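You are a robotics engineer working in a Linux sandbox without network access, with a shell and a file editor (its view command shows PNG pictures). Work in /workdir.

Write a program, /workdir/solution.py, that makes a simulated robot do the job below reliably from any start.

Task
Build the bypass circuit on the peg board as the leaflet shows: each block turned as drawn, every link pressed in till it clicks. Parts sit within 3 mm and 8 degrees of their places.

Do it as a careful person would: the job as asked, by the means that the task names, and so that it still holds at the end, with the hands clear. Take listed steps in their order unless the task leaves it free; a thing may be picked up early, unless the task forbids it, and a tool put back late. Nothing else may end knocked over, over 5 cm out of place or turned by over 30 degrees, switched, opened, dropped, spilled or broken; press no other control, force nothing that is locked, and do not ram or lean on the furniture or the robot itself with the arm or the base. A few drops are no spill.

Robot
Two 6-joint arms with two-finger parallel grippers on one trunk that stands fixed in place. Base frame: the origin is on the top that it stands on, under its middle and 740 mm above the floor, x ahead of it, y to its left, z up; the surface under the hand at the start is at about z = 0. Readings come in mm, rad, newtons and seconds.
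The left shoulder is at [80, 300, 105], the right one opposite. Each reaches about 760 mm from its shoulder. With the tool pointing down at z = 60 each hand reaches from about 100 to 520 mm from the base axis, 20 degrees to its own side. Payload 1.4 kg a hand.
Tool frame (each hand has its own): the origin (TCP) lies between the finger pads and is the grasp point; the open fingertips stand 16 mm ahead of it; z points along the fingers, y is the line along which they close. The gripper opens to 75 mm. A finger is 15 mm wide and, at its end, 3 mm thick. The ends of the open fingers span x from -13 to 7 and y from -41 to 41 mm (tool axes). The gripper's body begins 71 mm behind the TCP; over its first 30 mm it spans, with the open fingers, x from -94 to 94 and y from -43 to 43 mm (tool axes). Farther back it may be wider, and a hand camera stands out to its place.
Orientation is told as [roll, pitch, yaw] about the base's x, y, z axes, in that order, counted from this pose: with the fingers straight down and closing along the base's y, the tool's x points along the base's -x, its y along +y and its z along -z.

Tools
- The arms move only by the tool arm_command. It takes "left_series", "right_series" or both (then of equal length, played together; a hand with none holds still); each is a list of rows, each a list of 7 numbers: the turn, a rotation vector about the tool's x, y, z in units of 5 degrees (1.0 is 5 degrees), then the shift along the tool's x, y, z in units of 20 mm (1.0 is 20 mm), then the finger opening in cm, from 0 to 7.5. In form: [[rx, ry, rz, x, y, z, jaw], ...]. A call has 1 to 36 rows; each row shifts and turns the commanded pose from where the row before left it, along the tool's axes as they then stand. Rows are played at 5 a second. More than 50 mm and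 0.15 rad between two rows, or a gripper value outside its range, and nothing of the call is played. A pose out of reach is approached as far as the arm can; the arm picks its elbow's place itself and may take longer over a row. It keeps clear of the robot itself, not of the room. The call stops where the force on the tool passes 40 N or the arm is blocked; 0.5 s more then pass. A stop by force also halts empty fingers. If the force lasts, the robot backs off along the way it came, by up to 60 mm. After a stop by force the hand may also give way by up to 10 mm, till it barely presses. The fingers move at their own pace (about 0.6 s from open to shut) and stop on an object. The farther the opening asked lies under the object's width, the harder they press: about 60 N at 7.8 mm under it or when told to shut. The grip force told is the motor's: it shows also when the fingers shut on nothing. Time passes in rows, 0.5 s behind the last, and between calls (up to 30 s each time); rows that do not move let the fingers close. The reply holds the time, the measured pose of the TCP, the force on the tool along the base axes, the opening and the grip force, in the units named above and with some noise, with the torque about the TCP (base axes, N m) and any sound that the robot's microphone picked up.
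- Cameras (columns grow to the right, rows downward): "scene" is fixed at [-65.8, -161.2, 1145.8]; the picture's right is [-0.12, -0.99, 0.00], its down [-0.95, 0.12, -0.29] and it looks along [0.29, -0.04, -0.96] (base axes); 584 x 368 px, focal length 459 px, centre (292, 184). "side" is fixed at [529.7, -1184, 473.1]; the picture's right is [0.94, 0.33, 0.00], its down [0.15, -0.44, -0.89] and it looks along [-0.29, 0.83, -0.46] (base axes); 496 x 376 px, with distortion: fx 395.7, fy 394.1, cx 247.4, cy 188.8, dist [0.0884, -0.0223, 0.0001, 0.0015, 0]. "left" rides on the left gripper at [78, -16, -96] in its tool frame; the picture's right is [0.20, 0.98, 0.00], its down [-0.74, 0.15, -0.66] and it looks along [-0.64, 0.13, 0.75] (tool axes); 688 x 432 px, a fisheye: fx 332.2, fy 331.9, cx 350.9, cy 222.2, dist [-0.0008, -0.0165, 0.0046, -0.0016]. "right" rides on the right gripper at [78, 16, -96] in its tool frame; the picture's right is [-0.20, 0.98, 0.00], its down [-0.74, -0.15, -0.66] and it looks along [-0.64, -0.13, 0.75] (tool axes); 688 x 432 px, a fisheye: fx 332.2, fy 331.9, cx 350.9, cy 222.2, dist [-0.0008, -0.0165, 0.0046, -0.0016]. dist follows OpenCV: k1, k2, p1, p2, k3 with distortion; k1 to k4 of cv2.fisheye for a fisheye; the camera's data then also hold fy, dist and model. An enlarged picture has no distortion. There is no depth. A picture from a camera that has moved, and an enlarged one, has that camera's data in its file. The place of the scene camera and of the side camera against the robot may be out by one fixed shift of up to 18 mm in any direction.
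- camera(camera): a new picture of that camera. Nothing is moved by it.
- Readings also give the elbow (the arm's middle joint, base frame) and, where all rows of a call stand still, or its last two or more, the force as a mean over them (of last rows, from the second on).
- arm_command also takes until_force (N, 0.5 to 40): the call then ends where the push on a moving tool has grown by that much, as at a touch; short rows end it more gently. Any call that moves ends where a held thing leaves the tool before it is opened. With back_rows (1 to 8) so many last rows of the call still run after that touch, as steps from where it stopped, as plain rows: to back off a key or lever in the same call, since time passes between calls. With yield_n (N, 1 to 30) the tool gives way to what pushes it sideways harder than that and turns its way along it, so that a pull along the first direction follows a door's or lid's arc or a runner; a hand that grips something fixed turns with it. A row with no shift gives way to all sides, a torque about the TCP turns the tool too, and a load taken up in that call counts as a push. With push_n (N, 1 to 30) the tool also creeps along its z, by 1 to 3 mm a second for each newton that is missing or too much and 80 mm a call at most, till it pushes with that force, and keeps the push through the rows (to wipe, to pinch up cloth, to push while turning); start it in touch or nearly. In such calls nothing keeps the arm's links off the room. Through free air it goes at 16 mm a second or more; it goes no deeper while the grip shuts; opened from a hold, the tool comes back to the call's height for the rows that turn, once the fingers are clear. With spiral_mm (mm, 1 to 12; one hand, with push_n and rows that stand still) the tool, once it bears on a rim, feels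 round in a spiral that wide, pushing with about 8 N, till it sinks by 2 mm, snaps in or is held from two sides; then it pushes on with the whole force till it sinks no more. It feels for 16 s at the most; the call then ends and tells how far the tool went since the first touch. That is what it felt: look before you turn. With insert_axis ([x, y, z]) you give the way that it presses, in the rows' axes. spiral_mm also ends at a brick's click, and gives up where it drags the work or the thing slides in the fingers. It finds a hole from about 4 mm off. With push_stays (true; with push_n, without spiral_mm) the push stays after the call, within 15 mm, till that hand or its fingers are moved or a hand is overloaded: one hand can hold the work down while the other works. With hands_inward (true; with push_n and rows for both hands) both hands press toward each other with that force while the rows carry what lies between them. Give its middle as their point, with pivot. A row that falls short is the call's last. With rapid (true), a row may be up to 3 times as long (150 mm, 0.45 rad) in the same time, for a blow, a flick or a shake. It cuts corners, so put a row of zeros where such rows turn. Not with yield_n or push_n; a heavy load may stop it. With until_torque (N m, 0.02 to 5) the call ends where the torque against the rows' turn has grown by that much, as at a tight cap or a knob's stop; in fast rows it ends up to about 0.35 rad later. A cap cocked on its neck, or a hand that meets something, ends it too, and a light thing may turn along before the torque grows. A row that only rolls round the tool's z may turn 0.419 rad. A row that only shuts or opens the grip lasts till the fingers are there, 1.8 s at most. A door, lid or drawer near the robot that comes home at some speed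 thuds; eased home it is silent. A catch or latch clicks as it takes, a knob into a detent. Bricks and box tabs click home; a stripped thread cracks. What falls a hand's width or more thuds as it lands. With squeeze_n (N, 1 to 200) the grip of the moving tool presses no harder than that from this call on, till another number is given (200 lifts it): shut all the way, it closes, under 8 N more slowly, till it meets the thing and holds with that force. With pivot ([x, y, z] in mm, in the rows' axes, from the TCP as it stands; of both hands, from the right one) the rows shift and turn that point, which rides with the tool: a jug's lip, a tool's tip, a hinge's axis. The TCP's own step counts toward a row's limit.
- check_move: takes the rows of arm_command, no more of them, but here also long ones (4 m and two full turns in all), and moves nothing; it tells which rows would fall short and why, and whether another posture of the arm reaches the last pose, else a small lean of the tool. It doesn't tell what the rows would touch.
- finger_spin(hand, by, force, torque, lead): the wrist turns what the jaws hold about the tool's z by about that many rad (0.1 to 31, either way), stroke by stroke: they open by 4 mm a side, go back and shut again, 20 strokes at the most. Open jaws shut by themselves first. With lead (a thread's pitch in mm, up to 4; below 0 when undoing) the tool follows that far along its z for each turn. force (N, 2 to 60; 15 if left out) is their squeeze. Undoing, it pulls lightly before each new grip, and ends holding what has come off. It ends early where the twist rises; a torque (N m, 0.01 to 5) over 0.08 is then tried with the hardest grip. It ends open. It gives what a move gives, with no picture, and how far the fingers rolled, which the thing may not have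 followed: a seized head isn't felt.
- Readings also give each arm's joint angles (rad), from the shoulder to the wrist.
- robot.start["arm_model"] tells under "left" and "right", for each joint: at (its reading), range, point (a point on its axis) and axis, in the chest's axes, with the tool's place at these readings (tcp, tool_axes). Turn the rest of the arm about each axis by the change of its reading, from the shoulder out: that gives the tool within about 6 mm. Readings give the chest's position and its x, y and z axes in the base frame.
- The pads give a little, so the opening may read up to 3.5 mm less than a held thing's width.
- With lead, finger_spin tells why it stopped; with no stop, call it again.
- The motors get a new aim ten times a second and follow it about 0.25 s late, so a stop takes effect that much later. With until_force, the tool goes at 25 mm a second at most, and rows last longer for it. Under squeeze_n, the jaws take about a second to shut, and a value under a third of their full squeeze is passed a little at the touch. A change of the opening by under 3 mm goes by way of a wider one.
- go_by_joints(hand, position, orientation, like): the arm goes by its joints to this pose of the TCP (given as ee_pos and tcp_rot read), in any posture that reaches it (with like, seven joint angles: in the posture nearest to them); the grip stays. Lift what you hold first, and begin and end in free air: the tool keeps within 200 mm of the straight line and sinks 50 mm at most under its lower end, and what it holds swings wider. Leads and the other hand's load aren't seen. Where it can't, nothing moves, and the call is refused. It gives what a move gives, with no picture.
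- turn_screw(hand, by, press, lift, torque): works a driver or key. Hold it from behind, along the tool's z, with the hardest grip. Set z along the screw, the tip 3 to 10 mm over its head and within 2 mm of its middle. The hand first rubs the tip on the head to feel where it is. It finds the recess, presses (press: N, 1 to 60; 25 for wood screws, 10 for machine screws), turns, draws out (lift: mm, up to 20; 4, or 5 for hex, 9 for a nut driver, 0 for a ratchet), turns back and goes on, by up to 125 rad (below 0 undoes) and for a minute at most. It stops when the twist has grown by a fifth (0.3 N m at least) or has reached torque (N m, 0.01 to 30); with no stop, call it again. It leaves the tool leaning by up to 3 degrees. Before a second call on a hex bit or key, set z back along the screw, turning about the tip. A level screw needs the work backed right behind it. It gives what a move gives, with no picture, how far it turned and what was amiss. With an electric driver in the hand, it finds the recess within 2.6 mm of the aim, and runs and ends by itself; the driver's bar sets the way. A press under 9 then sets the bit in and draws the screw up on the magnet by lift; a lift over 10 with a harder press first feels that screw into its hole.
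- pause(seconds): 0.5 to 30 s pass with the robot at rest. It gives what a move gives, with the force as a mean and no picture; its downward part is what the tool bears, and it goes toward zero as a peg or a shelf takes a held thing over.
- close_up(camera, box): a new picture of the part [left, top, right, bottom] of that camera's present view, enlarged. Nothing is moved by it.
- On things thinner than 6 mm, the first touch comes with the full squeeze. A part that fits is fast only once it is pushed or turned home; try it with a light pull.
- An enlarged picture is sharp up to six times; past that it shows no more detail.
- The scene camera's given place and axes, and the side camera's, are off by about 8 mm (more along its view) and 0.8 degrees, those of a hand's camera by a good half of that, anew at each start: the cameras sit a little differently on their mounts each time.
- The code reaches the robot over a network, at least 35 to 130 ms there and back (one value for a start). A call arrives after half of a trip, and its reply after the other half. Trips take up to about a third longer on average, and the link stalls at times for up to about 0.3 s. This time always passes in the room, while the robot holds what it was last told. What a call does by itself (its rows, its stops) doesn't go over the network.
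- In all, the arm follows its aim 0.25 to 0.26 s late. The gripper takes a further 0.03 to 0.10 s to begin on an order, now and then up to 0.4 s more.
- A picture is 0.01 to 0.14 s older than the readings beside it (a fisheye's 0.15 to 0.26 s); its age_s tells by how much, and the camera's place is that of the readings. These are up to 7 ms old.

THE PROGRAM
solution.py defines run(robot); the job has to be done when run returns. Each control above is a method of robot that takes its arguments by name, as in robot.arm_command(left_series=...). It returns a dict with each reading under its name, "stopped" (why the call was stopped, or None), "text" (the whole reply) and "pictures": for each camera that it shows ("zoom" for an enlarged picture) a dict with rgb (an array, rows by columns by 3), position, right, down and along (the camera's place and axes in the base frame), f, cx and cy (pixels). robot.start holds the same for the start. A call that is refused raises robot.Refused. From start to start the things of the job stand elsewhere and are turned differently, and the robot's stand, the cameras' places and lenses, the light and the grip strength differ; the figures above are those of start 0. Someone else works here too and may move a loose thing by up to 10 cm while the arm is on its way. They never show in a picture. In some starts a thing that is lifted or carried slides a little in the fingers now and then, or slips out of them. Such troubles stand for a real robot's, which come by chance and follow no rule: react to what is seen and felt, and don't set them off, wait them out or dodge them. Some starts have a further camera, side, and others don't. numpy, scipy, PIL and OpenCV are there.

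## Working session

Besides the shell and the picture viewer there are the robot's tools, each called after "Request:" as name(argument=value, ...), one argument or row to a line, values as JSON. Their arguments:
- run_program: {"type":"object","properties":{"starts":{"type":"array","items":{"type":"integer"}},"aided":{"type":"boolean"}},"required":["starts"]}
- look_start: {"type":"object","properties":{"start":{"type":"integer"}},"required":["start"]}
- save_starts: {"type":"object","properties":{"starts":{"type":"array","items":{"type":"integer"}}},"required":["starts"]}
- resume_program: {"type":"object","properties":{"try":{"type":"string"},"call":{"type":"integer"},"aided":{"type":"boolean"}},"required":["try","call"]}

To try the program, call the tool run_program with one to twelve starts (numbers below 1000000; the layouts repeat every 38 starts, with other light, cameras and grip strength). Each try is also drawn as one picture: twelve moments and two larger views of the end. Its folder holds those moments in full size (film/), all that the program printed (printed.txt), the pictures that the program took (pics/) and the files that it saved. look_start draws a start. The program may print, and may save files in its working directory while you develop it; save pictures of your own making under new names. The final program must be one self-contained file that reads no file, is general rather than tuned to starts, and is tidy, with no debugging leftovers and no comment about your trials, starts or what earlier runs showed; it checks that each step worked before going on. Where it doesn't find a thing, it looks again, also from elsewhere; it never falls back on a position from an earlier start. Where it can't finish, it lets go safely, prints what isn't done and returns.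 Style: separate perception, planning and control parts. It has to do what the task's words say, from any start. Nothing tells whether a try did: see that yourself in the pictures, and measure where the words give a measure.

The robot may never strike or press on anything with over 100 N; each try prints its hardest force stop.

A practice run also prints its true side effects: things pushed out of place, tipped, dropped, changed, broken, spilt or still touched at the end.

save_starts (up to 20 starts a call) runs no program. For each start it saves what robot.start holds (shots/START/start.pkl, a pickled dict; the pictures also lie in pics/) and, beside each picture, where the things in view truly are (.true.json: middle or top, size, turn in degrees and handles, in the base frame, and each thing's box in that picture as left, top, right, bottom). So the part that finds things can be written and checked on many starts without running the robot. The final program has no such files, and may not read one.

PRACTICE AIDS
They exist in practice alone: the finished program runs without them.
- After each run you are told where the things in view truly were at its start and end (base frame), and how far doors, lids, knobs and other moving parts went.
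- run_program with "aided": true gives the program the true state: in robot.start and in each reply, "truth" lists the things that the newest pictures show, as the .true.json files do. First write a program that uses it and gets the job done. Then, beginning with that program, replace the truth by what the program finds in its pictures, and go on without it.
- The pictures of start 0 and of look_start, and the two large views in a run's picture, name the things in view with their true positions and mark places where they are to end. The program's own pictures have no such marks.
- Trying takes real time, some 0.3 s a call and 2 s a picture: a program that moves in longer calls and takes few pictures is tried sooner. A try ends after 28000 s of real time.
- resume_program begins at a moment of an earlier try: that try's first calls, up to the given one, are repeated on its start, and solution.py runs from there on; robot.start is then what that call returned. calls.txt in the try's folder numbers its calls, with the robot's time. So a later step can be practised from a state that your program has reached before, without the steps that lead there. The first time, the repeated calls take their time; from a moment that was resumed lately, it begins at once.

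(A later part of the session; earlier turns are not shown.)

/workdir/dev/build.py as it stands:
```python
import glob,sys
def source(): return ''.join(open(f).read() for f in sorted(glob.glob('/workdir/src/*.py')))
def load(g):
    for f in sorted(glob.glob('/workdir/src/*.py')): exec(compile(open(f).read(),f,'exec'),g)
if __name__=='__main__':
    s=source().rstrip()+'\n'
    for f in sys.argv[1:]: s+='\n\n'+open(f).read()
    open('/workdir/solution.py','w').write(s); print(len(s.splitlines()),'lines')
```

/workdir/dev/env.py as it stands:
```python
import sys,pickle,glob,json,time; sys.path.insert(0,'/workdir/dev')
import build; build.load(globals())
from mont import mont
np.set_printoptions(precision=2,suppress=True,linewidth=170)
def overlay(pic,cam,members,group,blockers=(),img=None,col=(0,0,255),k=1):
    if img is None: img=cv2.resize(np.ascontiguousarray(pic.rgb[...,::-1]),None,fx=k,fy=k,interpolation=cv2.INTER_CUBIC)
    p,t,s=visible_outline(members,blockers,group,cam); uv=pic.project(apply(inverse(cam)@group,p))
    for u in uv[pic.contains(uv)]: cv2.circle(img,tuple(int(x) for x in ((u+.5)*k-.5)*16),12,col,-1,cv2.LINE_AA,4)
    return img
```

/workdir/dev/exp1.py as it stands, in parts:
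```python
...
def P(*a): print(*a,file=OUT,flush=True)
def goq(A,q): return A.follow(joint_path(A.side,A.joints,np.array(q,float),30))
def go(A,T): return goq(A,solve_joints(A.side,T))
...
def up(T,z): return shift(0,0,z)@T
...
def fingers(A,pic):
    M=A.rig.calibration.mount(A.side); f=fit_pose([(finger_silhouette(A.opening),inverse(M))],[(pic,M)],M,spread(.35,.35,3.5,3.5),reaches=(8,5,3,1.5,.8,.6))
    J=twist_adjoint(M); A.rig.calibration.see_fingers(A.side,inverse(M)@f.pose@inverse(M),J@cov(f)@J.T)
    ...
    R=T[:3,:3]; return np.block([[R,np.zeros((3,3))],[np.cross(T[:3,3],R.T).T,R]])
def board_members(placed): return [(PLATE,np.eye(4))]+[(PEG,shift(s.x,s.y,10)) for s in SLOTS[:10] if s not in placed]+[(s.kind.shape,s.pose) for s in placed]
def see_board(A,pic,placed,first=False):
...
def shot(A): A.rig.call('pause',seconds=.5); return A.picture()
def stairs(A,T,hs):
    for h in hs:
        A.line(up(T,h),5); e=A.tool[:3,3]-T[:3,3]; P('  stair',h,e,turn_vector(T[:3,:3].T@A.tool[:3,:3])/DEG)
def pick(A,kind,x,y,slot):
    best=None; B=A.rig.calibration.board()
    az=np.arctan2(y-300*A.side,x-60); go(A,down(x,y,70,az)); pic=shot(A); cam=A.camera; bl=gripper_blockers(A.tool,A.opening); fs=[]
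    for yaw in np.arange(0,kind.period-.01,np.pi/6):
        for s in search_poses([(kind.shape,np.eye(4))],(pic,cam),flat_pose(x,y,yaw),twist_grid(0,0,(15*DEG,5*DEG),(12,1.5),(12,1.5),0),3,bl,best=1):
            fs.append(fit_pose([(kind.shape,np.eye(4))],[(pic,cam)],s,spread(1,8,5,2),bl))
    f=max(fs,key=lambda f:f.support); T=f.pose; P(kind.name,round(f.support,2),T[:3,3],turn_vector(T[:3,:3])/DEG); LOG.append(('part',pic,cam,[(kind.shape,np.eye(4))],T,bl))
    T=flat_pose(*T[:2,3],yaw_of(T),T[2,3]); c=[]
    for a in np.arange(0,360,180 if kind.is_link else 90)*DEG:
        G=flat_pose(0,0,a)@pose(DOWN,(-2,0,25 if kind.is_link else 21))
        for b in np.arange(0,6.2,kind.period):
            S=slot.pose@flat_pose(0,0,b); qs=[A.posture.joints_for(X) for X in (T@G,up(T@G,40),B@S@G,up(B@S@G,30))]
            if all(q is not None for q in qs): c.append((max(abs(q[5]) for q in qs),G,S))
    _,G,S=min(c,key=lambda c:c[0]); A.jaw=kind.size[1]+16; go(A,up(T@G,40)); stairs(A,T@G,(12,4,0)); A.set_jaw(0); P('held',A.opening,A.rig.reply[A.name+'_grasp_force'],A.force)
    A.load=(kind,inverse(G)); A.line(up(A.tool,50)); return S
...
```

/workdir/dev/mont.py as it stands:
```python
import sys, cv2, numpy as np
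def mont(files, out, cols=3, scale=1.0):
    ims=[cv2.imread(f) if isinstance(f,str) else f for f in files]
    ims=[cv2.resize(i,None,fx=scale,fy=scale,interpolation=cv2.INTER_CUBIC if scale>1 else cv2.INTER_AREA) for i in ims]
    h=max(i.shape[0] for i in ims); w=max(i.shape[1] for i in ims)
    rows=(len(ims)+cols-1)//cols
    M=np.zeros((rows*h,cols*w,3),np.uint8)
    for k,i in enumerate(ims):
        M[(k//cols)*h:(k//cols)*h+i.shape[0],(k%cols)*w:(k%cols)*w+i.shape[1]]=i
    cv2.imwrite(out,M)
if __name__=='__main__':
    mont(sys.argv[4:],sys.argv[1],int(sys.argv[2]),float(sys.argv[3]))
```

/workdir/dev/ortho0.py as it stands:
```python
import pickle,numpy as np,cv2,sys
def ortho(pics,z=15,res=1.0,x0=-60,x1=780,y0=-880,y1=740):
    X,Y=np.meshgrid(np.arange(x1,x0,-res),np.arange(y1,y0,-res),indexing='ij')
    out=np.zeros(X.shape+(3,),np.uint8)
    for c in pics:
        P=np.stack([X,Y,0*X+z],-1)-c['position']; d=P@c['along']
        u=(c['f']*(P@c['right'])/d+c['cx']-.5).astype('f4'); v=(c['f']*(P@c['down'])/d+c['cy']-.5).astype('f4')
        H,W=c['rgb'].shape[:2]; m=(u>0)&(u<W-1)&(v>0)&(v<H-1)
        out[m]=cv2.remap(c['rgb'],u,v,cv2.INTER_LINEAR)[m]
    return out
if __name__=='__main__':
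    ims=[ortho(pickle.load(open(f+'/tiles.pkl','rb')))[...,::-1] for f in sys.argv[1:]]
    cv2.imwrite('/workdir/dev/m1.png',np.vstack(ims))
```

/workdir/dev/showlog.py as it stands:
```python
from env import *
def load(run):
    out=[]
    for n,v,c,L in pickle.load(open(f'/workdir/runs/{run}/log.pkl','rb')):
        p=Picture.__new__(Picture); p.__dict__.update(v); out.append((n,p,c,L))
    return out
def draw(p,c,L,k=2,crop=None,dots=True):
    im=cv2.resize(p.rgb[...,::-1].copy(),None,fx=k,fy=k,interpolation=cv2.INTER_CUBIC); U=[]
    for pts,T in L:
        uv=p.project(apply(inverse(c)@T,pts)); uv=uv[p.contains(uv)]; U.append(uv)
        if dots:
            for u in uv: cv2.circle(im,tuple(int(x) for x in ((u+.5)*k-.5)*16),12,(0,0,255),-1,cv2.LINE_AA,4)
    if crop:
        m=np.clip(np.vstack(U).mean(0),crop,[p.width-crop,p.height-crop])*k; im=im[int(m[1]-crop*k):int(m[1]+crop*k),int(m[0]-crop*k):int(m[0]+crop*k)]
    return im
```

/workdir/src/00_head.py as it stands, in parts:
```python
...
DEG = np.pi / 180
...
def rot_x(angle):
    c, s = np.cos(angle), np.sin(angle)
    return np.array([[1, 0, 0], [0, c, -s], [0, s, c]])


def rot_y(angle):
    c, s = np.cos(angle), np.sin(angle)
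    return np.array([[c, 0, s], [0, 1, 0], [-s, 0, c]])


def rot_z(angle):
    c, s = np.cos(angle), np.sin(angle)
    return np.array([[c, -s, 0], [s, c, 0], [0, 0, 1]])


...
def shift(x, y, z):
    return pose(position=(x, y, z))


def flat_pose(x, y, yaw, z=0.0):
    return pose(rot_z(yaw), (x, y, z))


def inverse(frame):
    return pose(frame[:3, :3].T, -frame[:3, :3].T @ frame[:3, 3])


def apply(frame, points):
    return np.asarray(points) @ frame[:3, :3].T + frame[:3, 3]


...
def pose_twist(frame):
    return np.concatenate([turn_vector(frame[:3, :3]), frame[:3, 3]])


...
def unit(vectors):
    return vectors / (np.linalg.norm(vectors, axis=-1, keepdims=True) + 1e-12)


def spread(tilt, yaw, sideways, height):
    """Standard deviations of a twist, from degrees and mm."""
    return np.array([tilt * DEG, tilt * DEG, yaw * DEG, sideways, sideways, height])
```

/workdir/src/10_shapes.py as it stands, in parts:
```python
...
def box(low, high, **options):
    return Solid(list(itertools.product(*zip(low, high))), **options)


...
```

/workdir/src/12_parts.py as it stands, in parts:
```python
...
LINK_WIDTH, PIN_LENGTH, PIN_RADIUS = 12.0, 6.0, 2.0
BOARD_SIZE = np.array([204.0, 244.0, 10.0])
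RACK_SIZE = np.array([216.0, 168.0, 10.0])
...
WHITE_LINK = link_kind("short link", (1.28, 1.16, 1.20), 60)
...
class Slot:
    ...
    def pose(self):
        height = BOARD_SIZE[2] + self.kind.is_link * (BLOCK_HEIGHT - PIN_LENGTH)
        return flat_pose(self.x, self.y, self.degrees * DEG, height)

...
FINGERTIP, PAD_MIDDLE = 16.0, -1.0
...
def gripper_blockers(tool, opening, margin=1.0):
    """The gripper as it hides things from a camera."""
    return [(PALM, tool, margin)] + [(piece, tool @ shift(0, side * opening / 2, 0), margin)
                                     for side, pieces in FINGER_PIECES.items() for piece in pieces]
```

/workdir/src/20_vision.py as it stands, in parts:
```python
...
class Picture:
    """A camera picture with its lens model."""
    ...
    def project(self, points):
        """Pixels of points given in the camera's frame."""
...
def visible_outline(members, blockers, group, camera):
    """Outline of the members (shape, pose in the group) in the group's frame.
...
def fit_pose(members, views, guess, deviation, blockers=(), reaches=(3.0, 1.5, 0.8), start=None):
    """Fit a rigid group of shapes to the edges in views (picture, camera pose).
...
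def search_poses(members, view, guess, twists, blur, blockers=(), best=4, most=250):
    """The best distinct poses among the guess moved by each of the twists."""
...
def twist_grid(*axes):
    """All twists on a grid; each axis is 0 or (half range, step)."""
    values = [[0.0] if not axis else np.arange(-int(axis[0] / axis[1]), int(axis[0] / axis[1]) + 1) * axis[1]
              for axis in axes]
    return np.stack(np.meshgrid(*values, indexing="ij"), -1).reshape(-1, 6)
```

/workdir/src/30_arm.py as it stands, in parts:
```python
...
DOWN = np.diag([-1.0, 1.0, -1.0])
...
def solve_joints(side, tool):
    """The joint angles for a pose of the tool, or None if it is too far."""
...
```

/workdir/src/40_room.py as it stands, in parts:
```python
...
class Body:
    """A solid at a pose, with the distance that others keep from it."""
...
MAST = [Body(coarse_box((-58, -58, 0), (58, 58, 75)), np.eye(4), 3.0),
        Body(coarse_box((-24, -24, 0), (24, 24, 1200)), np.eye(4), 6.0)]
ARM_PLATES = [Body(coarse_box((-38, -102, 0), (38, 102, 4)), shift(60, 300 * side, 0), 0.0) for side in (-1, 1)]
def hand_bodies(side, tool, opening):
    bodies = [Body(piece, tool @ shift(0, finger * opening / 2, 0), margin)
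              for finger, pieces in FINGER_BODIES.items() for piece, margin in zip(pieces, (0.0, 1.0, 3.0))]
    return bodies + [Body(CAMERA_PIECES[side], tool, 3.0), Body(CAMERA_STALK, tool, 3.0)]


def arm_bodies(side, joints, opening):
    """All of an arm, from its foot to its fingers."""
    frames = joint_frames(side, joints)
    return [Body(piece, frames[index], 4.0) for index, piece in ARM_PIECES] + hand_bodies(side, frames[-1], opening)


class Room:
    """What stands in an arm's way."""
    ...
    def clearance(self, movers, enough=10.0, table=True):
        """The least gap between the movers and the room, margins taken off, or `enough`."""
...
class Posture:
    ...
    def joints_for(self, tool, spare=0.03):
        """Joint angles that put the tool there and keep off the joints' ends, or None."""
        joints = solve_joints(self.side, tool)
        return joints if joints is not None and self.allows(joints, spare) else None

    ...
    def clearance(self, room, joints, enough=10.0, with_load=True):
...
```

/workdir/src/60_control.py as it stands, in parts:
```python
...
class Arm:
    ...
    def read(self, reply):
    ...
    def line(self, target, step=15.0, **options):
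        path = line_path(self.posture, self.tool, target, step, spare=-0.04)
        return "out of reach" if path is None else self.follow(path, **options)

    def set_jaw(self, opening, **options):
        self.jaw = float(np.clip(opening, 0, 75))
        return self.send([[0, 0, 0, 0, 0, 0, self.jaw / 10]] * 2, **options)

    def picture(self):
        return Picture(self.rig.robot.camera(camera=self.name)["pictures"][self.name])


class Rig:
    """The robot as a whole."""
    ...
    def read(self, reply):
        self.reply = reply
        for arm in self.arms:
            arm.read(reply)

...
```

View /workdir/dev/m1.png

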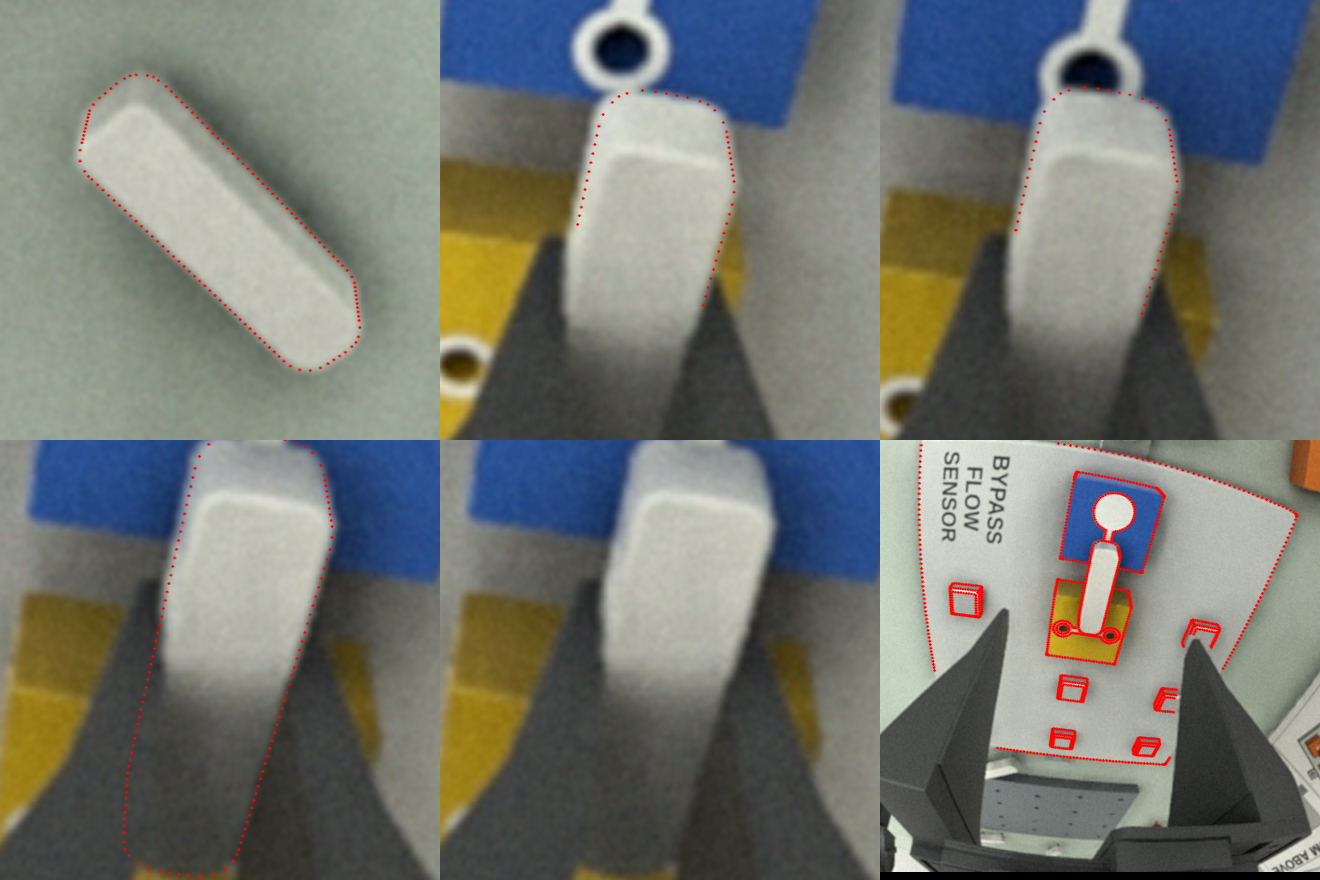

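```bash
cd /workdir/dev; python3 - <<'E'
import json,pickle,cv2
from ortho0 import ortho
for t in json.load(open('/workdir/shots/3/pics/000_scene.true.json'))['things']:
    if 'link' in t['name']: print({k:v for k,v in t.items() if k!='box'})
im=ortho(pickle.load(open('/workdir/runs/005_start3/tiles.pkl','rb')))[...,::-1].copy()
for x in range(0,800,100): cv2.putText(im,str(x),(0,780-x),0,.5,(0,0,255))
for y in range(-800,800,100): cv2.putText(im,str(y),(740-y,835),0,.5,(0,0,255))
cv2.imwrite('m1.png',im)
E
```

```text
{'name': 'short link', 'centre': [305.0, -4.0, 9.0], 'size': [46.0, 12.0, 18.0], 'yaw': -15.0, 'tilt': 180, 'foot_top_z': [0.0, 18.0]}
{'name': 'short link', 'centre': [300.0, -224.0, 6.0], 'size': [46.0, 12.0, 18.0], 'yaw': -43.0, 'tilt': 90, 'foot_top_z': [0.0, 12.0]}
{'name': 'short link', 'centre': [151.0, 85.0, 9.0], 'size': [46.0, 12.0, 18.0], 'yaw': -158.0, 'tilt': 0, 'foot_top_z': [0.0, 18.0]}
{'name': 'short link', 'centre': [165.0, -51.0, 9.0], 'size': [46.0, 12.0, 18.0], 'yaw': -38.0, 'tilt': 0, 'foot_top_z': [0.0, 18.0]}
{'name': 'short link', 'centre': [206.0, -262.0, 9.0], 'size': [46.0, 12.0, 18.0], 'yaw': 134.0, 'tilt': 0, 'foot_top_z': [0.0, 18.0]}
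{'name': 'short link', 'centre': [128.0, 166.0, 9.0], 'size': [46.0, 12.0, 18.0], 'yaw': 28.0, 'tilt': 0, 'foot_top_z': [0.0, 18.0]}
```

View /workdir/dev/m1.png

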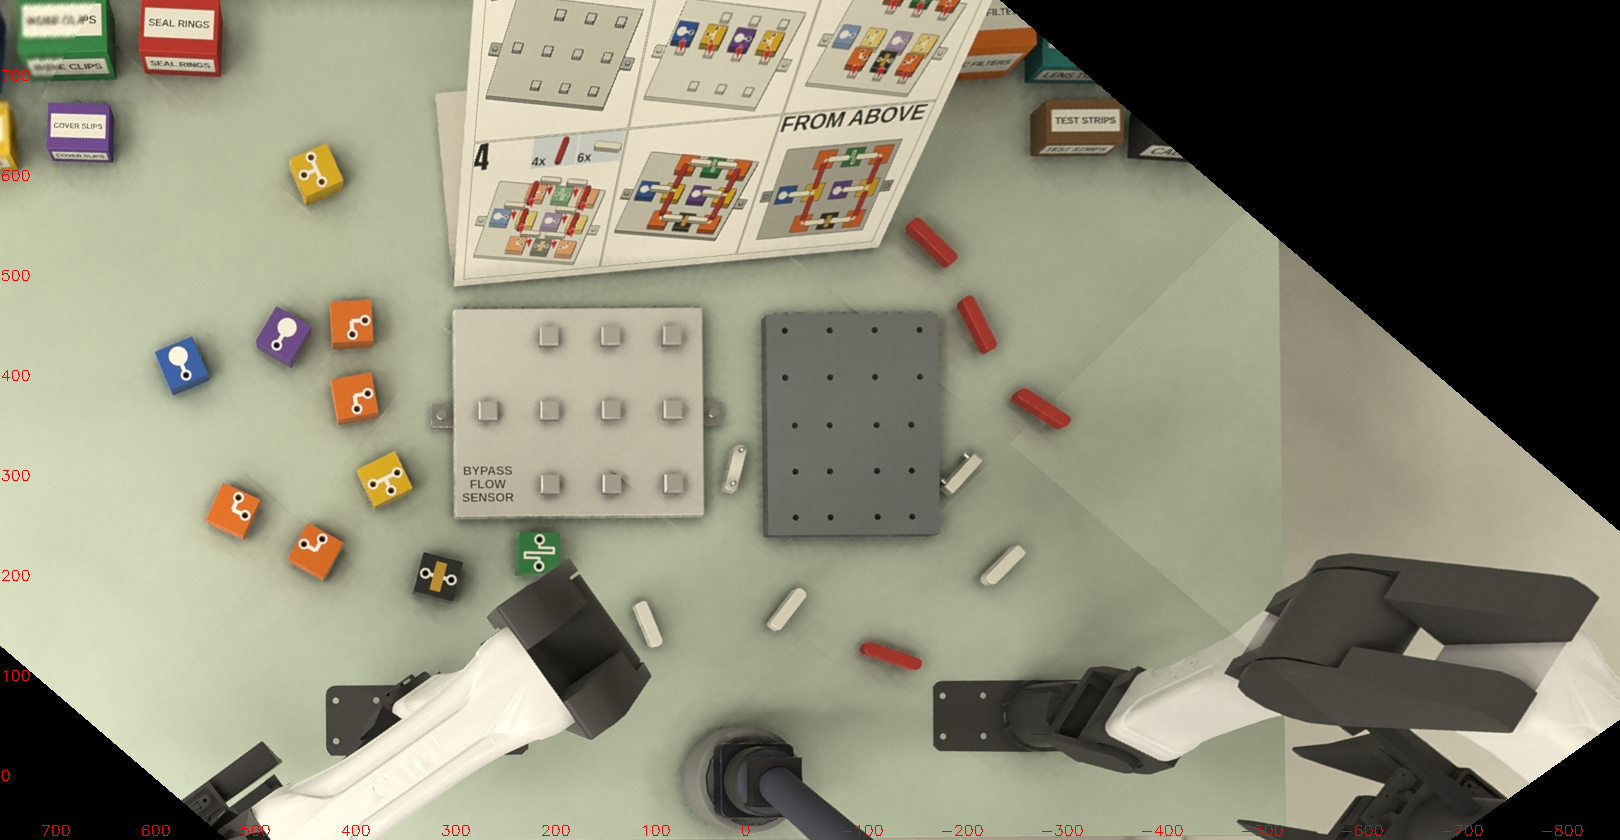

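```bash
cd /workdir; sed -i 's/BOARD_SIZE = np.array(\[204.0, 244.0, 10.0\])/BOARD_SIZE = np.array([204.0, 244.0, 12.0])/' src/12_parts.py
cat > src/45_grasps.py <<'E'
# ======================================================================
# Planning: grasps and handovers
# ======================================================================

@dataclass(eq=False)
class Grasp:
    pose: np.ndarray          # of the tool, in the part's frame
    axis: int                 # the part's axis along which the fingers close
    width: float
    cost: float


def grasps(kind, part_pose):
    """The ways to pinch a part from above, the best first."""
    down = -part_pose[2, :3]
    widths = kind.size - [0, 0, kind.is_link * PIN_LENGTH]
    found = []
    for axis, sign in itertools.product(range(3), (1, -1)):
        if abs(down[axis]) > np.sin(28 * DEG):
            continue
        closing = sign * np.eye(3)[axis]
        ahead = unit(down - down[axis] * np.eye(3)[axis])
        across = np.cross(closing, ahead)
        half_depth, half_length = np.abs([ahead, across]) @ widths / 2
        slides = (0, -3, 3) if half_length < 10 else (0,) if kind.is_link and axis == 2 else (0, -8, 8)
        for lean, overlap, slide in itertools.product((0, -14, 14, -28, 26, -40), (1.0, 0.6), slides):
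            axes = np.stack([across, closing, ahead], 1) @ rot_y(lean * DEG)
            lowest = max(ahead @ axes @ [x, 0, FINGERTIP] for x in (-7, 6))
            pad = across @ axes @ [-2, 0, 10]
            depth = overlap * min(2 * half_depth - 2.8, 13.0) - half_depth
            position = kind.centre + (depth - lowest) * ahead + (slide - pad) * across
            found.append(Grasp(pose(axes, position), axis, widths[axis],
                               (lean / 20) ** 2 + 5 * (1 - overlap) + 1.5 * bool(slide)))
    return sorted(found, key=lambda grasp: grasp.cost)


MEETING_TURNS = Rotation.random(1500, random_state=0).as_matrix()
MEETING_GAP, MEETING_RUN = 9.0, 45.0


def hands_fit(giver, given, taker, taken):
    """The room that two hands leave each other on one part, in the handover and on their ways out."""
    least = 10.0
    for give, take, back, forth in ((0, 1, 0, 0), (0, 1, 0, 12), (1, 0, 0, 0), (1, 0, 12, 0)):
        a = hand_bodies(giver, given.pose @ shift(0, 0, -back), given.width + 2 * MEETING_GAP * give)
        b = hand_bodies(taker, taken.pose @ shift(0, 0, -forth), taken.width + 2 * MEETING_GAP * take)
        least = min(Room(a).clearance(b, least, table=False), Room(b).clearance(a, least, table=False))
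    return least


def find_meeting(giver, given, taker, taken, room):
    """A pose in the air at which one arm can take a part from the other, or None."""
    options = []
    for position, rotation in itertools.product(((260, 0, 140), (330, 0, 140), (280, 0, 200)), MEETING_TURNS):
        place = pose(rotation, position)
        tools = place @ given.pose, place @ taken.pose
        if max(tool[2, 2] for tool in tools) > 0.2 or (tools[0][1, 2] - tools[1][1, 2]) * giver.side > 0:
            continue
        joints = [posture.joints_for(tool @ shift(0, 0, -back), 0.12)
                  for posture, tool in zip((giver, taker), tools) for back in (0, MEETING_RUN)]
        if all(angles is not None for angles in joints):
            options.append((position[2] / 100 + np.abs(np.array(joints)[:, 3:]).max(), place, joints))
    for _, place, joints in sorted(options, key=lambda option: option[0])[:40]:
        giving, taking = arm_bodies(giver.side, joints[0], 75), arm_bodies(taker.side, joints[2], 75)
        apart = min(Room(a).clearance(b[:6], 25, table=False) for a, b in ((giving, taking), (taking, giving)))
        if apart >= 25 and all(posture.clearance(room, angles, 15) >= 15
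                               for posture, angles in zip((giver, giver, taker, taker), joints)):
            return place
    return None


E
python3 - <<'E'
s=open('/workdir/dev/exp1.py').read()
s=s[:s.index('def pick(')].replace('shift(s.x,s.y,10)','shift(s.x,s.y,12)')
open('/workdir/dev/expbase.py','w').write(s)
E
cat > dev/exp2.py <<'E'
def zoom(A,p,half=55):
    pic=A.picture(); u=pic.project(apply(inverse(A.camera),p)); z=Picture(A.rig.robot.close_up(camera=A.name,box=[float(x) for x in (u[0]-half,max(0,u[1]-half),u[0]+half,u[1]+half)])['pictures']['zoom']); return z
def find(A,kind,guesses):
    pic=shot(A); cam=A.camera; bl=gripper_blockers(A.tool,A.opening); fs=[]; M=[(kind.shape,np.eye(4))]
    for g in guesses:
        F=flat_pose(g[0,3],g[1,3],0); MM=[(kind.shape,inverse(F)@g)]
        for s in search_poses(MM,(pic,cam),F,twist_grid(0,0,(15*DEG,5*DEG),(15,1.5),(15,1.5),0),3,bl,best=2): fs.append(fit_pose(M,[(pic,cam)],s@inverse(F)@g,spread(3,3,3,3),bl))
    f=max(fs,key=lambda f:f.support); P('found',[round(x.support,2) for x in fs],f.pose[:3,3],f.pose[2,:3]); LOG.append(('part',pic,cam,M,f.pose,bl))
    LOG.append(('zoom',zoom(A,apply(f.pose,kind.centre)),cam,M,f.pose,[])); return f.pose
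def run(robot):
    rig=Rig(robot); L,R=rig.arms; rig.calibration.state[:2]=360,165; K=WHITE_LINK; room=Room(MAST+ARM_PLATES+[Body(box((480,-200,0),(700,400,300)),np.eye(4),0)])
    try:
        for A in rig.arms:
            fingers(A,Picture(robot.start['pictures'][A.name])); goq(A,[A.joints[0],-.2,1.8,1.45,0,0])
        goq(R,[-.5,-.2,1.8,1.45,0,0])
        for k,(x,y,z,a) in enumerate([(340,165,150,-.4),(320,165,110,.5),(320,165,110,-1.3)]):
            go(L,down(x,y,z,a)); see_board(L,shot(L),[],k==0)
        goq(L,[.5,-.2,1.8,1.45,0,0])
        for k,(x,y,z,a) in enumerate([(320,110,140,1.2),(300,100,110,1.5)]):
            go(R,down(x,y,z,a)@pose(rot_y(-.25))); see_board(R,shot(R),[],k==0)
        for x,y,guess in [(305,-4,[flat_pose(305,-4,-15*DEG,18)@pose(rot_x(np.pi))]),(300,-224,[flat_pose(300,-224,a*DEG,6)@pose(rot_x(np.pi/2))@shift(0,0,-12) for a in (-43,137)])]:
            az=np.arctan2(y+300,x-60); go(R,down(x,y,90,az)); go(R,down(x+30*np.cos(az),y+30*np.sin(az),60,az)); T=find(R,K,guess)
            go(R,down(x,y,50,az+.9)); T=find(R,K,[T])
            t=time.time(); opts=[]
            for g in grasps(K,T):
                if g.axis!=(0 if y>-100 else 2) or g.cost>.1 or R.posture.joints_for(T@g.pose) is None: continue
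                for g2 in grasps(K,np.eye(4)):
                    if g2.cost>2.1 or g2.axis==g.axis or (g2.axis==0)==(g.axis==0): continue
                    c=hands_fit(R.side,g,L.side,g2)
                    if c>1.5: opts.append((g2.cost-c,g,g2))
            P('opts',[round(o[0],1) for o in opts],time.time()-t)
            for _,g,g2 in sorted(opts,key=lambda o:o[0]):
                place=find_meeting(R.posture,g,L.posture,g2,room)
                if place is not None: break
            P('meeting',time.time()-t,place[:3,3],(place@g.pose)[:3,2],(place@g2.pose)[:3,2])
            R.jaw=g.width+12; go(R,up(T@g.pose,40)); stairs(R,T@g.pose,(12,4,1,0)); R.set_jaw(0); P('held',R.opening); H=inverse(R.tool)@T; R.line(up(R.tool,70))
            P(go(R,place@inverse(H))); L.jaw=g2.width+18; X=R.tool@H; P(go(L,X@g2.pose@shift(0,0,-110))); P(L.line(X@g2.pose@shift(0,0,-45)))
            pic=shot(L); bl=gripper_blockers(L.tool,L.opening)+gripper_blockers(R.tool,R.opening,0)[1:]; M=[(K.shape,np.eye(4))]
            fs=[fit_pose(M,[(pic,L.camera)],X,spread(2,2,6,6),bl,start=s) for s in search_poses(M,(pic,L.camera),X,twist_grid(0,0,0,(12,2),(12,2),(12,3)),3,bl)]
            f=max(fs,key=lambda f:f.support); P('meet',f.support,f.count,pose_twist(inverse(X)@f.pose)); LOG.append(('meet',pic,L.camera,M,f.pose,bl)); X=f.pose
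            for d in (20,8,3,0): P(L.line(X@g2.pose@shift(0,0,-d),5,until_force=10),(inverse(X@g2.pose)@L.tool)[:3,3],L.force,R.force)
            LOG.append(('at',shot(L),L.camera,M,X,[])); L.set_jaw(0); P('took',L.opening,L.force,R.force); R.set_jaw(g.width+18); P(R.line(R.tool@shift(0,0,-45)),L.opening)
            H=inverse(g2.pose); LOG.append(('has',shot(L),L.camera,M,L.tool@H,[])); goq(R,[-.5,-.2,1.8,1.45,0,0]); R.set_jaw(75)
            S=max([flat_pose(200,30 if y>-100 else 100,a) for a in np.arange(0,6.2,.3)],key=lambda S:-9 if solve_joints(1,S@g2.pose) is None else -abs(solve_joints(1,S@g2.pose)[5]))
            go(L,up(S@g2.pose,50)); stairs(L,S@g2.pose,(12,5,3)); P(L.line(up(L.tool,-8),1,until_force=3),L.tool[2,3]-(S@g2.pose)[2,3],L.force); L.set_jaw(g2.width+12); L.line(up(L.tool,50)); L.set_jaw(75)
            find(L,K,[S]); goq(L,[.5,-.2,1.8,1.45,0,0])
    finally:
        pickle.dump([(n,vars(p),c,[(visible_outline(m,b,T,c)[0],T)]) for n,p,c,m,T,b in LOG],open('log.pkl','wb'))
import time
E
python3 dev/build.py dev/expbase.py dev/exp2.py
```

```text
1048 lines
```

Request:
run_program(
  starts=[3],
)

```text
start 3: the program crashed; ended at 28 s after 13 calls; force stops 0; side effects: none; picture: runs/013_start3/film.png
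truly, at the start (base frame, mm): inlet block middle [408.0, 538.0, 9.0], turned -158.0 degrees; outlet block middle [436.0, 438.0, 9.0], turned 149.0 degrees; tee block middle [295.0, 341.0, 9.0], turned 25.0 degrees; tee block middle [595.0, 405.0, 9.0], turned -67.0 degrees; coil block middle [221.0, 192.0, 9.0], turned -2.0 degrees; sensor block middle [199.0, 290.0, 9.0], turned 75.0 degrees; elbow block middle [448.0, 372.0, 9.0], turned -177.0 degrees; elbow block middle [225.0, 409.0, 9.0], turned -30.0 degrees; elbow block middle [265.0, 488.0, 9.0], turned -115.0 degrees; elbow block middle [375.0, 370.0, 9.0], turned -170.0 degrees; short link middle [305.0, -4.0, 9.0], turned -15.0 degrees; short link middle [300.0, -224.0, 6.0], turned -43.0 degrees; short link middle [151.0, 85.0, 9.0], turned -158.0 degrees; short link middle [165.0, -51.0, 9.0], turned -38.0 degrees; short link middle [206.0, -262.0, 9.0], turned 134.0 degrees; short link middle [128.0, 166.0, 9.0], turned 28.0 degrees
truly, at the end (base frame, mm): inlet block middle [408.0, 538.0, 9.0], turned -158.0 degrees; outlet block middle [436.0, 438.0, 9.0], turned 149.0 degrees; tee block middle [295.0, 341.0, 9.0], turned 25.0 degrees; tee block middle [595.0, 405.0, 9.0], turned -67.0 degrees; coil block middle [221.0, 192.0, 9.0], turned -2.0 degrees; sensor block middle [199.0, 290.0, 9.0], turned 75.0 degrees; elbow block middle [448.0, 372.0, 9.0], turned -177.0 degrees; elbow block middle [225.0, 409.0, 9.0], turned -30.0 degrees; elbow block middle [265.0, 488.0, 9.0], turned -115.0 degrees; elbow block middle [375.0, 370.0, 9.0], turned -170.0 degrees; short link middle [305.0, -4.0, 9.0], turned -15.0 degrees; short link middle [300.0, -224.0, 6.0], turned -43.0 degrees; short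 link middle [151.0, 85.0, 9.0], turned -158.0 degrees; short link middle [165.0, -51.0, 9.0], turned -38.0 degrees; short link middle [206.0, -262.0, 9.0], turned 134.0 degrees; short link middle [128.0, 166.0, 9.0], turned 28.0 degrees
Traceback (most recent call last):
  File "solution.py", line 1019, in run
    go(R,down(x,y,z,a)@pose(rot_y(-.25))); see_board(R,shot(R),[],k==0)
    ~~^^^^^^^^^^^^^^^^^^^^^^^^^^^^^^^^^^^
  File "solution.py", line 974, in go
    def go(A,T): return goq(A,solve_joints(A.side,T))
                        ~~~^^^^^^^^^^^^^^^^^^^^^^^^^^
  File "solution.py", line 973, in goq
    def goq(A,q): return A.follow(joint_path(A.side,A.joints,np.array(q,float),30))
                                  ~~~~~~~~~~^^^^^^^^^^^^^^^^^^^^^^^^^^^^^^^^^^^^^^
  File "solution.py", line 758, in joint_path
    count = int(np.linalg.norm((end - start) * levers) / step) + 1
            ~~~^^^^^^^^^^^^^^^^^^^^^^^^^^^^^^^^^^^^^^^^^^^^^^^
ValueError: cannot convert float NaN to integer
```

```bash
cd /workdir; cat runs/013_start3/out.txt | cut -c1-300
```

```text
board True 0.73 1329 [ 0. -0. -0. -0.  0.  0.] [357.83 145.55  -0.01]
board True 0.77 1244 [-0.23 -0.18  0.11  0.14 -0.12  0.02] [357.09 145.93  -0.01]
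board True 0.8 1087 [ 0.2  -0.28 -0.05  0.82 -0.1   0.86] [355.81 145.26  -0.01]
```

```bash
cd /workdir; sed -i 's/\[(320,110,140,1.2),(300,100,110,1.5)\]/[(290,50,140,1.1),(310,50,110,1.3)]/; s/state\[:2\]=360,165/state[:2]=358,148/' dev/exp2.py; python3 dev/build.py dev/expbase.py dev/exp2.py; cd dev; python3 -c "
from env import *
for x,y,z,a in [(290,50,140,1.1),(310,50,110,1.3)]: print(solve_joints(-1,pose(rot_z(a)@DOWN,(x,y,z))@pose(rot_y(-.25))))"
```

```text
1048 lines
[0.99 0.54 1.07 1.29 0.03 0.11]
[0.95 0.57 1.13 1.2  0.08 0.34]
```

Request:
run_program(
  starts=[3],
)

```text
start 3: the program ran to its end; ended at 194 s after 119 calls; force stops 0; side effects: none; picture: runs/014_start3/film.png
truly, at the start (base frame, mm): inlet block middle [408.0, 538.0, 9.0], turned -158.0 degrees; outlet block middle [436.0, 438.0, 9.0], turned 149.0 degrees; tee block middle [295.0, 341.0, 9.0], turned 25.0 degrees; tee block middle [595.0, 405.0, 9.0], turned -67.0 degrees; coil block middle [221.0, 192.0, 9.0], turned -2.0 degrees; sensor block middle [199.0, 290.0, 9.0], turned 75.0 degrees; elbow block middle [448.0, 372.0, 9.0], turned -177.0 degrees; elbow block middle [225.0, 409.0, 9.0], turned -30.0 degrees; elbow block middle [265.0, 488.0, 9.0], turned -115.0 degrees; elbow block middle [375.0, 370.0, 9.0], turned -170.0 degrees; short link middle [305.0, -4.0, 9.0], turned -15.0 degrees; short link middle [300.0, -224.0, 6.0], turned -43.0 degrees; short link middle [151.0, 85.0, 9.0], turned -158.0 degrees; short link middle [165.0, -51.0, 9.0], turned -38.0 degrees; short link middle [206.0, -262.0, 9.0], turned 134.0 degrees; short link middle [128.0, 166.0, 9.0], turned 28.0 degrees
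truly, at the end (base frame, mm): inlet block middle [408.0, 538.0, 9.0], turned -158.0 degrees; outlet block middle [436.0, 438.0, 9.0], turned 149.0 degrees; tee block middle [295.0, 341.0, 9.0], turned 25.0 degrees; tee block middle [595.0, 405.0, 9.0], turned -67.0 degrees; coil block middle [221.0, 192.0, 9.0], turned -2.0 degrees; sensor block middle [199.0, 290.0, 9.0], turned 75.0 degrees; elbow block middle [448.0, 372.0, 9.0], turned -177.0 degrees; elbow block middle [225.0, 409.0, 9.0], turned -30.0 degrees; elbow block middle [265.0, 488.0, 9.0], turned -115.0 degrees; elbow block middle [375.0, 370.0, 9.0], turned -170.0 degrees; short link middle [207.0, 34.0, 9.0], turned -69.0 degrees; short link middle [208.0, 103.0, 9.0], turned 34.0 degrees; short link middle [151.0, 85.0, 9.0], turned -158.0 degrees; short link middle [165.0, -51.0, 9.0], turned -38.0 degrees; short link middle [206.0, -262.0, 9.0], turned 134.0 degrees; short link middle [128.0, 166.0, 9.0], turned 28.0 degrees
```

```bash
cd /workdir; cat runs/014_start3/out.txt | cut -c1-300
```

```text
board True 0.73 1336 [-0.    0.   -0.   -0.    0.01  0.  ] [357.38 145.58  -0.01]
board True 0.76 1247 [-0.23 -0.27  0.08  0.53 -0.15  0.25] [356.15 146.31  -0.01]
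board True 0.8 1085 [ 0.16 -0.17 -0.02  0.51 -0.69  0.84] [354.65 146.16  -0.01]
board True 0.68 1227 [-0.   -0.01  0.   -0.    0.02 -0.01] [355.19 147.52  -0.  ]
board True 0.72 1196 [ 0.08  0.05  0.19 -2.31  0.29  1.94] [355.65 148.52  -0.  ]
found [0.18, 0.19] [320.24  -9.71  17.6 ] [-0.01 -0.02 -1.  ]
found [0.65, 0.38] [337.54 -11.73  16.44] [-0.02 -0.03 -1.  ]
opts [np.float64(-7.3), np.float64(-7.3), np.float64(-9.5), np.float64(-6.7), np.float64(-9.5), np.float64(-6.7), np.float64(-5.3), np.float64(-5.1), np.float64(-5.3), np.float64(-5.1), np.float64(-2.9), np.float64(-2.9), -8.0, -8.0, np.float64(-4.8), np.float64(-4.6), np.float64(-3.5), np.float64(-
meeting 0.16083717346191406 [330.   0. 140.] [0.23 0.97 0.06] [-0.04 -0.98 -0.2 ]
  stair 12 [-3.68 -3.09 14.64] [-0.19  0.71  0.82]
  stair 4 [ 0.82 -0.47  4.89] [0.37 0.55 0.87]
  stair 1 [-0.62  0.17 -0.39] [-0.04 -0.22  0.82]
  stair 0 [-0.16 -0.33 -0.28] [-0.2  -0.21  0.07]
held 44.8
None
None
None
meet 1.0 99 [-0.02  0.    0.01 -2.67 -0.86 -2.  ]
None [  1.08  -0.87 -20.78] [0.4 0.1 0.4] [0.5 0.7 0.3]
None [-0.39 -0.38 -7.94] [0.1 0.  0.2] [ 0.9  0.2 -0.8]
None [ 0.35  0.1  -2.76] [ 0.3 -1.   1. ] [ 0.5  0.3 -0.4]
None [-0.31  0.33  0.33] [1.3 0.6 0.2] [ 0.6  0.9 -0.6]
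took 11.0 [-0.3  0.5  1.8] [ 1.7  0.8 -0.6]
None 11.0
  stair 12 [-0.54  4.49 15.26] [-0.18  0.8   0.99]
  stair 5 [1.55 0.92 5.67] [-0.33  0.11  0.96]
  stair 3 [1.64 0.27 3.89] [-0.34  0.02  0.68]
stopped in row 3 (left hand): the force on the tool changed by as much as was asked; the commanded pose now lies on the row's line, as far along as the tool got 3.898720841512006 [-1.1  1.8  3.4]
found [1.0, 1.0] [202.88  28.01   0.71] [ 0.01 -0.01  1.  ]
found [0.91, 0.9, 0.73, 0.71] [ 295.56 -223.43    5.2 ] [-0.    0.99 -0.11]
found [0.87, 0.88] [ 295.88 -221.4     6.44] [-0.03  0.99 -0.15]
opts [np.float64(-3.8), np.float64(-1.1), np.float64(-5.3), np.float64(-3.8), np.float64(-0.2), np.float64(-4.7), np.float64(-0.6), np.float64(-1.2), np.float64(-4.6), np.float64(-2.5), np.float64(0.3), np.float64(-2.5), np.float64(-4.6), np.float64(-2.1), np.float64(-6.1), np.float64(-4.9), np.floa
meeting 0.25928759574890137 [260.   0. 140.] [ 0.2   0.72 -0.67] [-0.28 -0.78 -0.56]
  stair 12 [ 0.72  1.18 14.18] [-0.26 -0.06  1.31]
  stair 4 [0.76 1.22 3.24] [-0.29 -0.09  1.38]
  stair 1 [0.04 0.48 1.17] [0.02 0.2  0.1 ]
  stair 0 [0.19 0.4  0.91] [ 0.    0.18 -0.07]
held 10.3
None
None
None
meet 0.9102564102564102 78 [-0.    0.02  0.02 -2.62  1.   -1.21]
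None [  1.93   1.04 -20.16] [ 0.9 -0.2 -0.4] [ 1.1 -0.1 -0.5]
None [ 1.35 -0.28 -9.36] [ 2.3  0.2 -0.2] [ 0.1 -0.2  0.5]
None [ 1.86  0.26 -3.7 ] [ 0.9 -0.1 -0.1] [ 0.1 -0.1 -0.3]
None [ 0.08 -0.15 -0.52] [0.7 0.3 0.2] [0.1 0.5 0.1]
took 44.8 [ 1.  -0.1  1. ] [ 0.5  1.3 -1.1]
None 44.8
  stair 12 [-0.77  2.88 15.03] [-0.53  1.24  0.87]
  stair 5 [-0.01  1.82  4.9 ] [-0.54  0.1   0.86]
  stair 3 [1.36 1.36 3.22] [-0.39 -0.02  0.6 ]
stopped in row 4 (left hand): the force on the tool changed by as much as was asked; the commanded pose now lies on the row's line, as far along as the tool got 2.4084502909813033 [-0.2  1.4  0.4]
found [1.0, 1.0] [201.27 100.91   0.22] [-0.01 -0.03  1.  ]
```

```bash
cd /workdir/dev
cat > t.py <<'E'
from showlog import *
L=load('014_start3'); print([(i,l[0]) for i,l in enumerate(L)])
z=[i for i,l in enumerate(L) if l[0]=='zoom']
ims=[draw(*L[i][1:],k=1)[60:620,60:620] for i in z[1:5]]
ims+=[draw(*L[i][1:],k=3,crop=93) for i,l in enumerate(L) if l[0]=='meet']
mont(ims,'m1.png',3,.9)
E
python3 t.py
```

```text
[(0, 'board'), (1, 'board'), (2, 'board'), (3, 'board'), (4, 'board'), (5, 'part'), (6, 'zoom'), (7, 'part'), (8, 'zoom'), (9, 'meet'), (10, 'at'), (11, 'has'), (12, 'part'), (13, 'zoom'), (14, 'part'), (15, 'zoom'), (16, 'part'), (17, 'zoom'), (18, 'meet'), (19, 'at'), (20, 'has'), (21, 'part'), (22, 'zoom')]
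```

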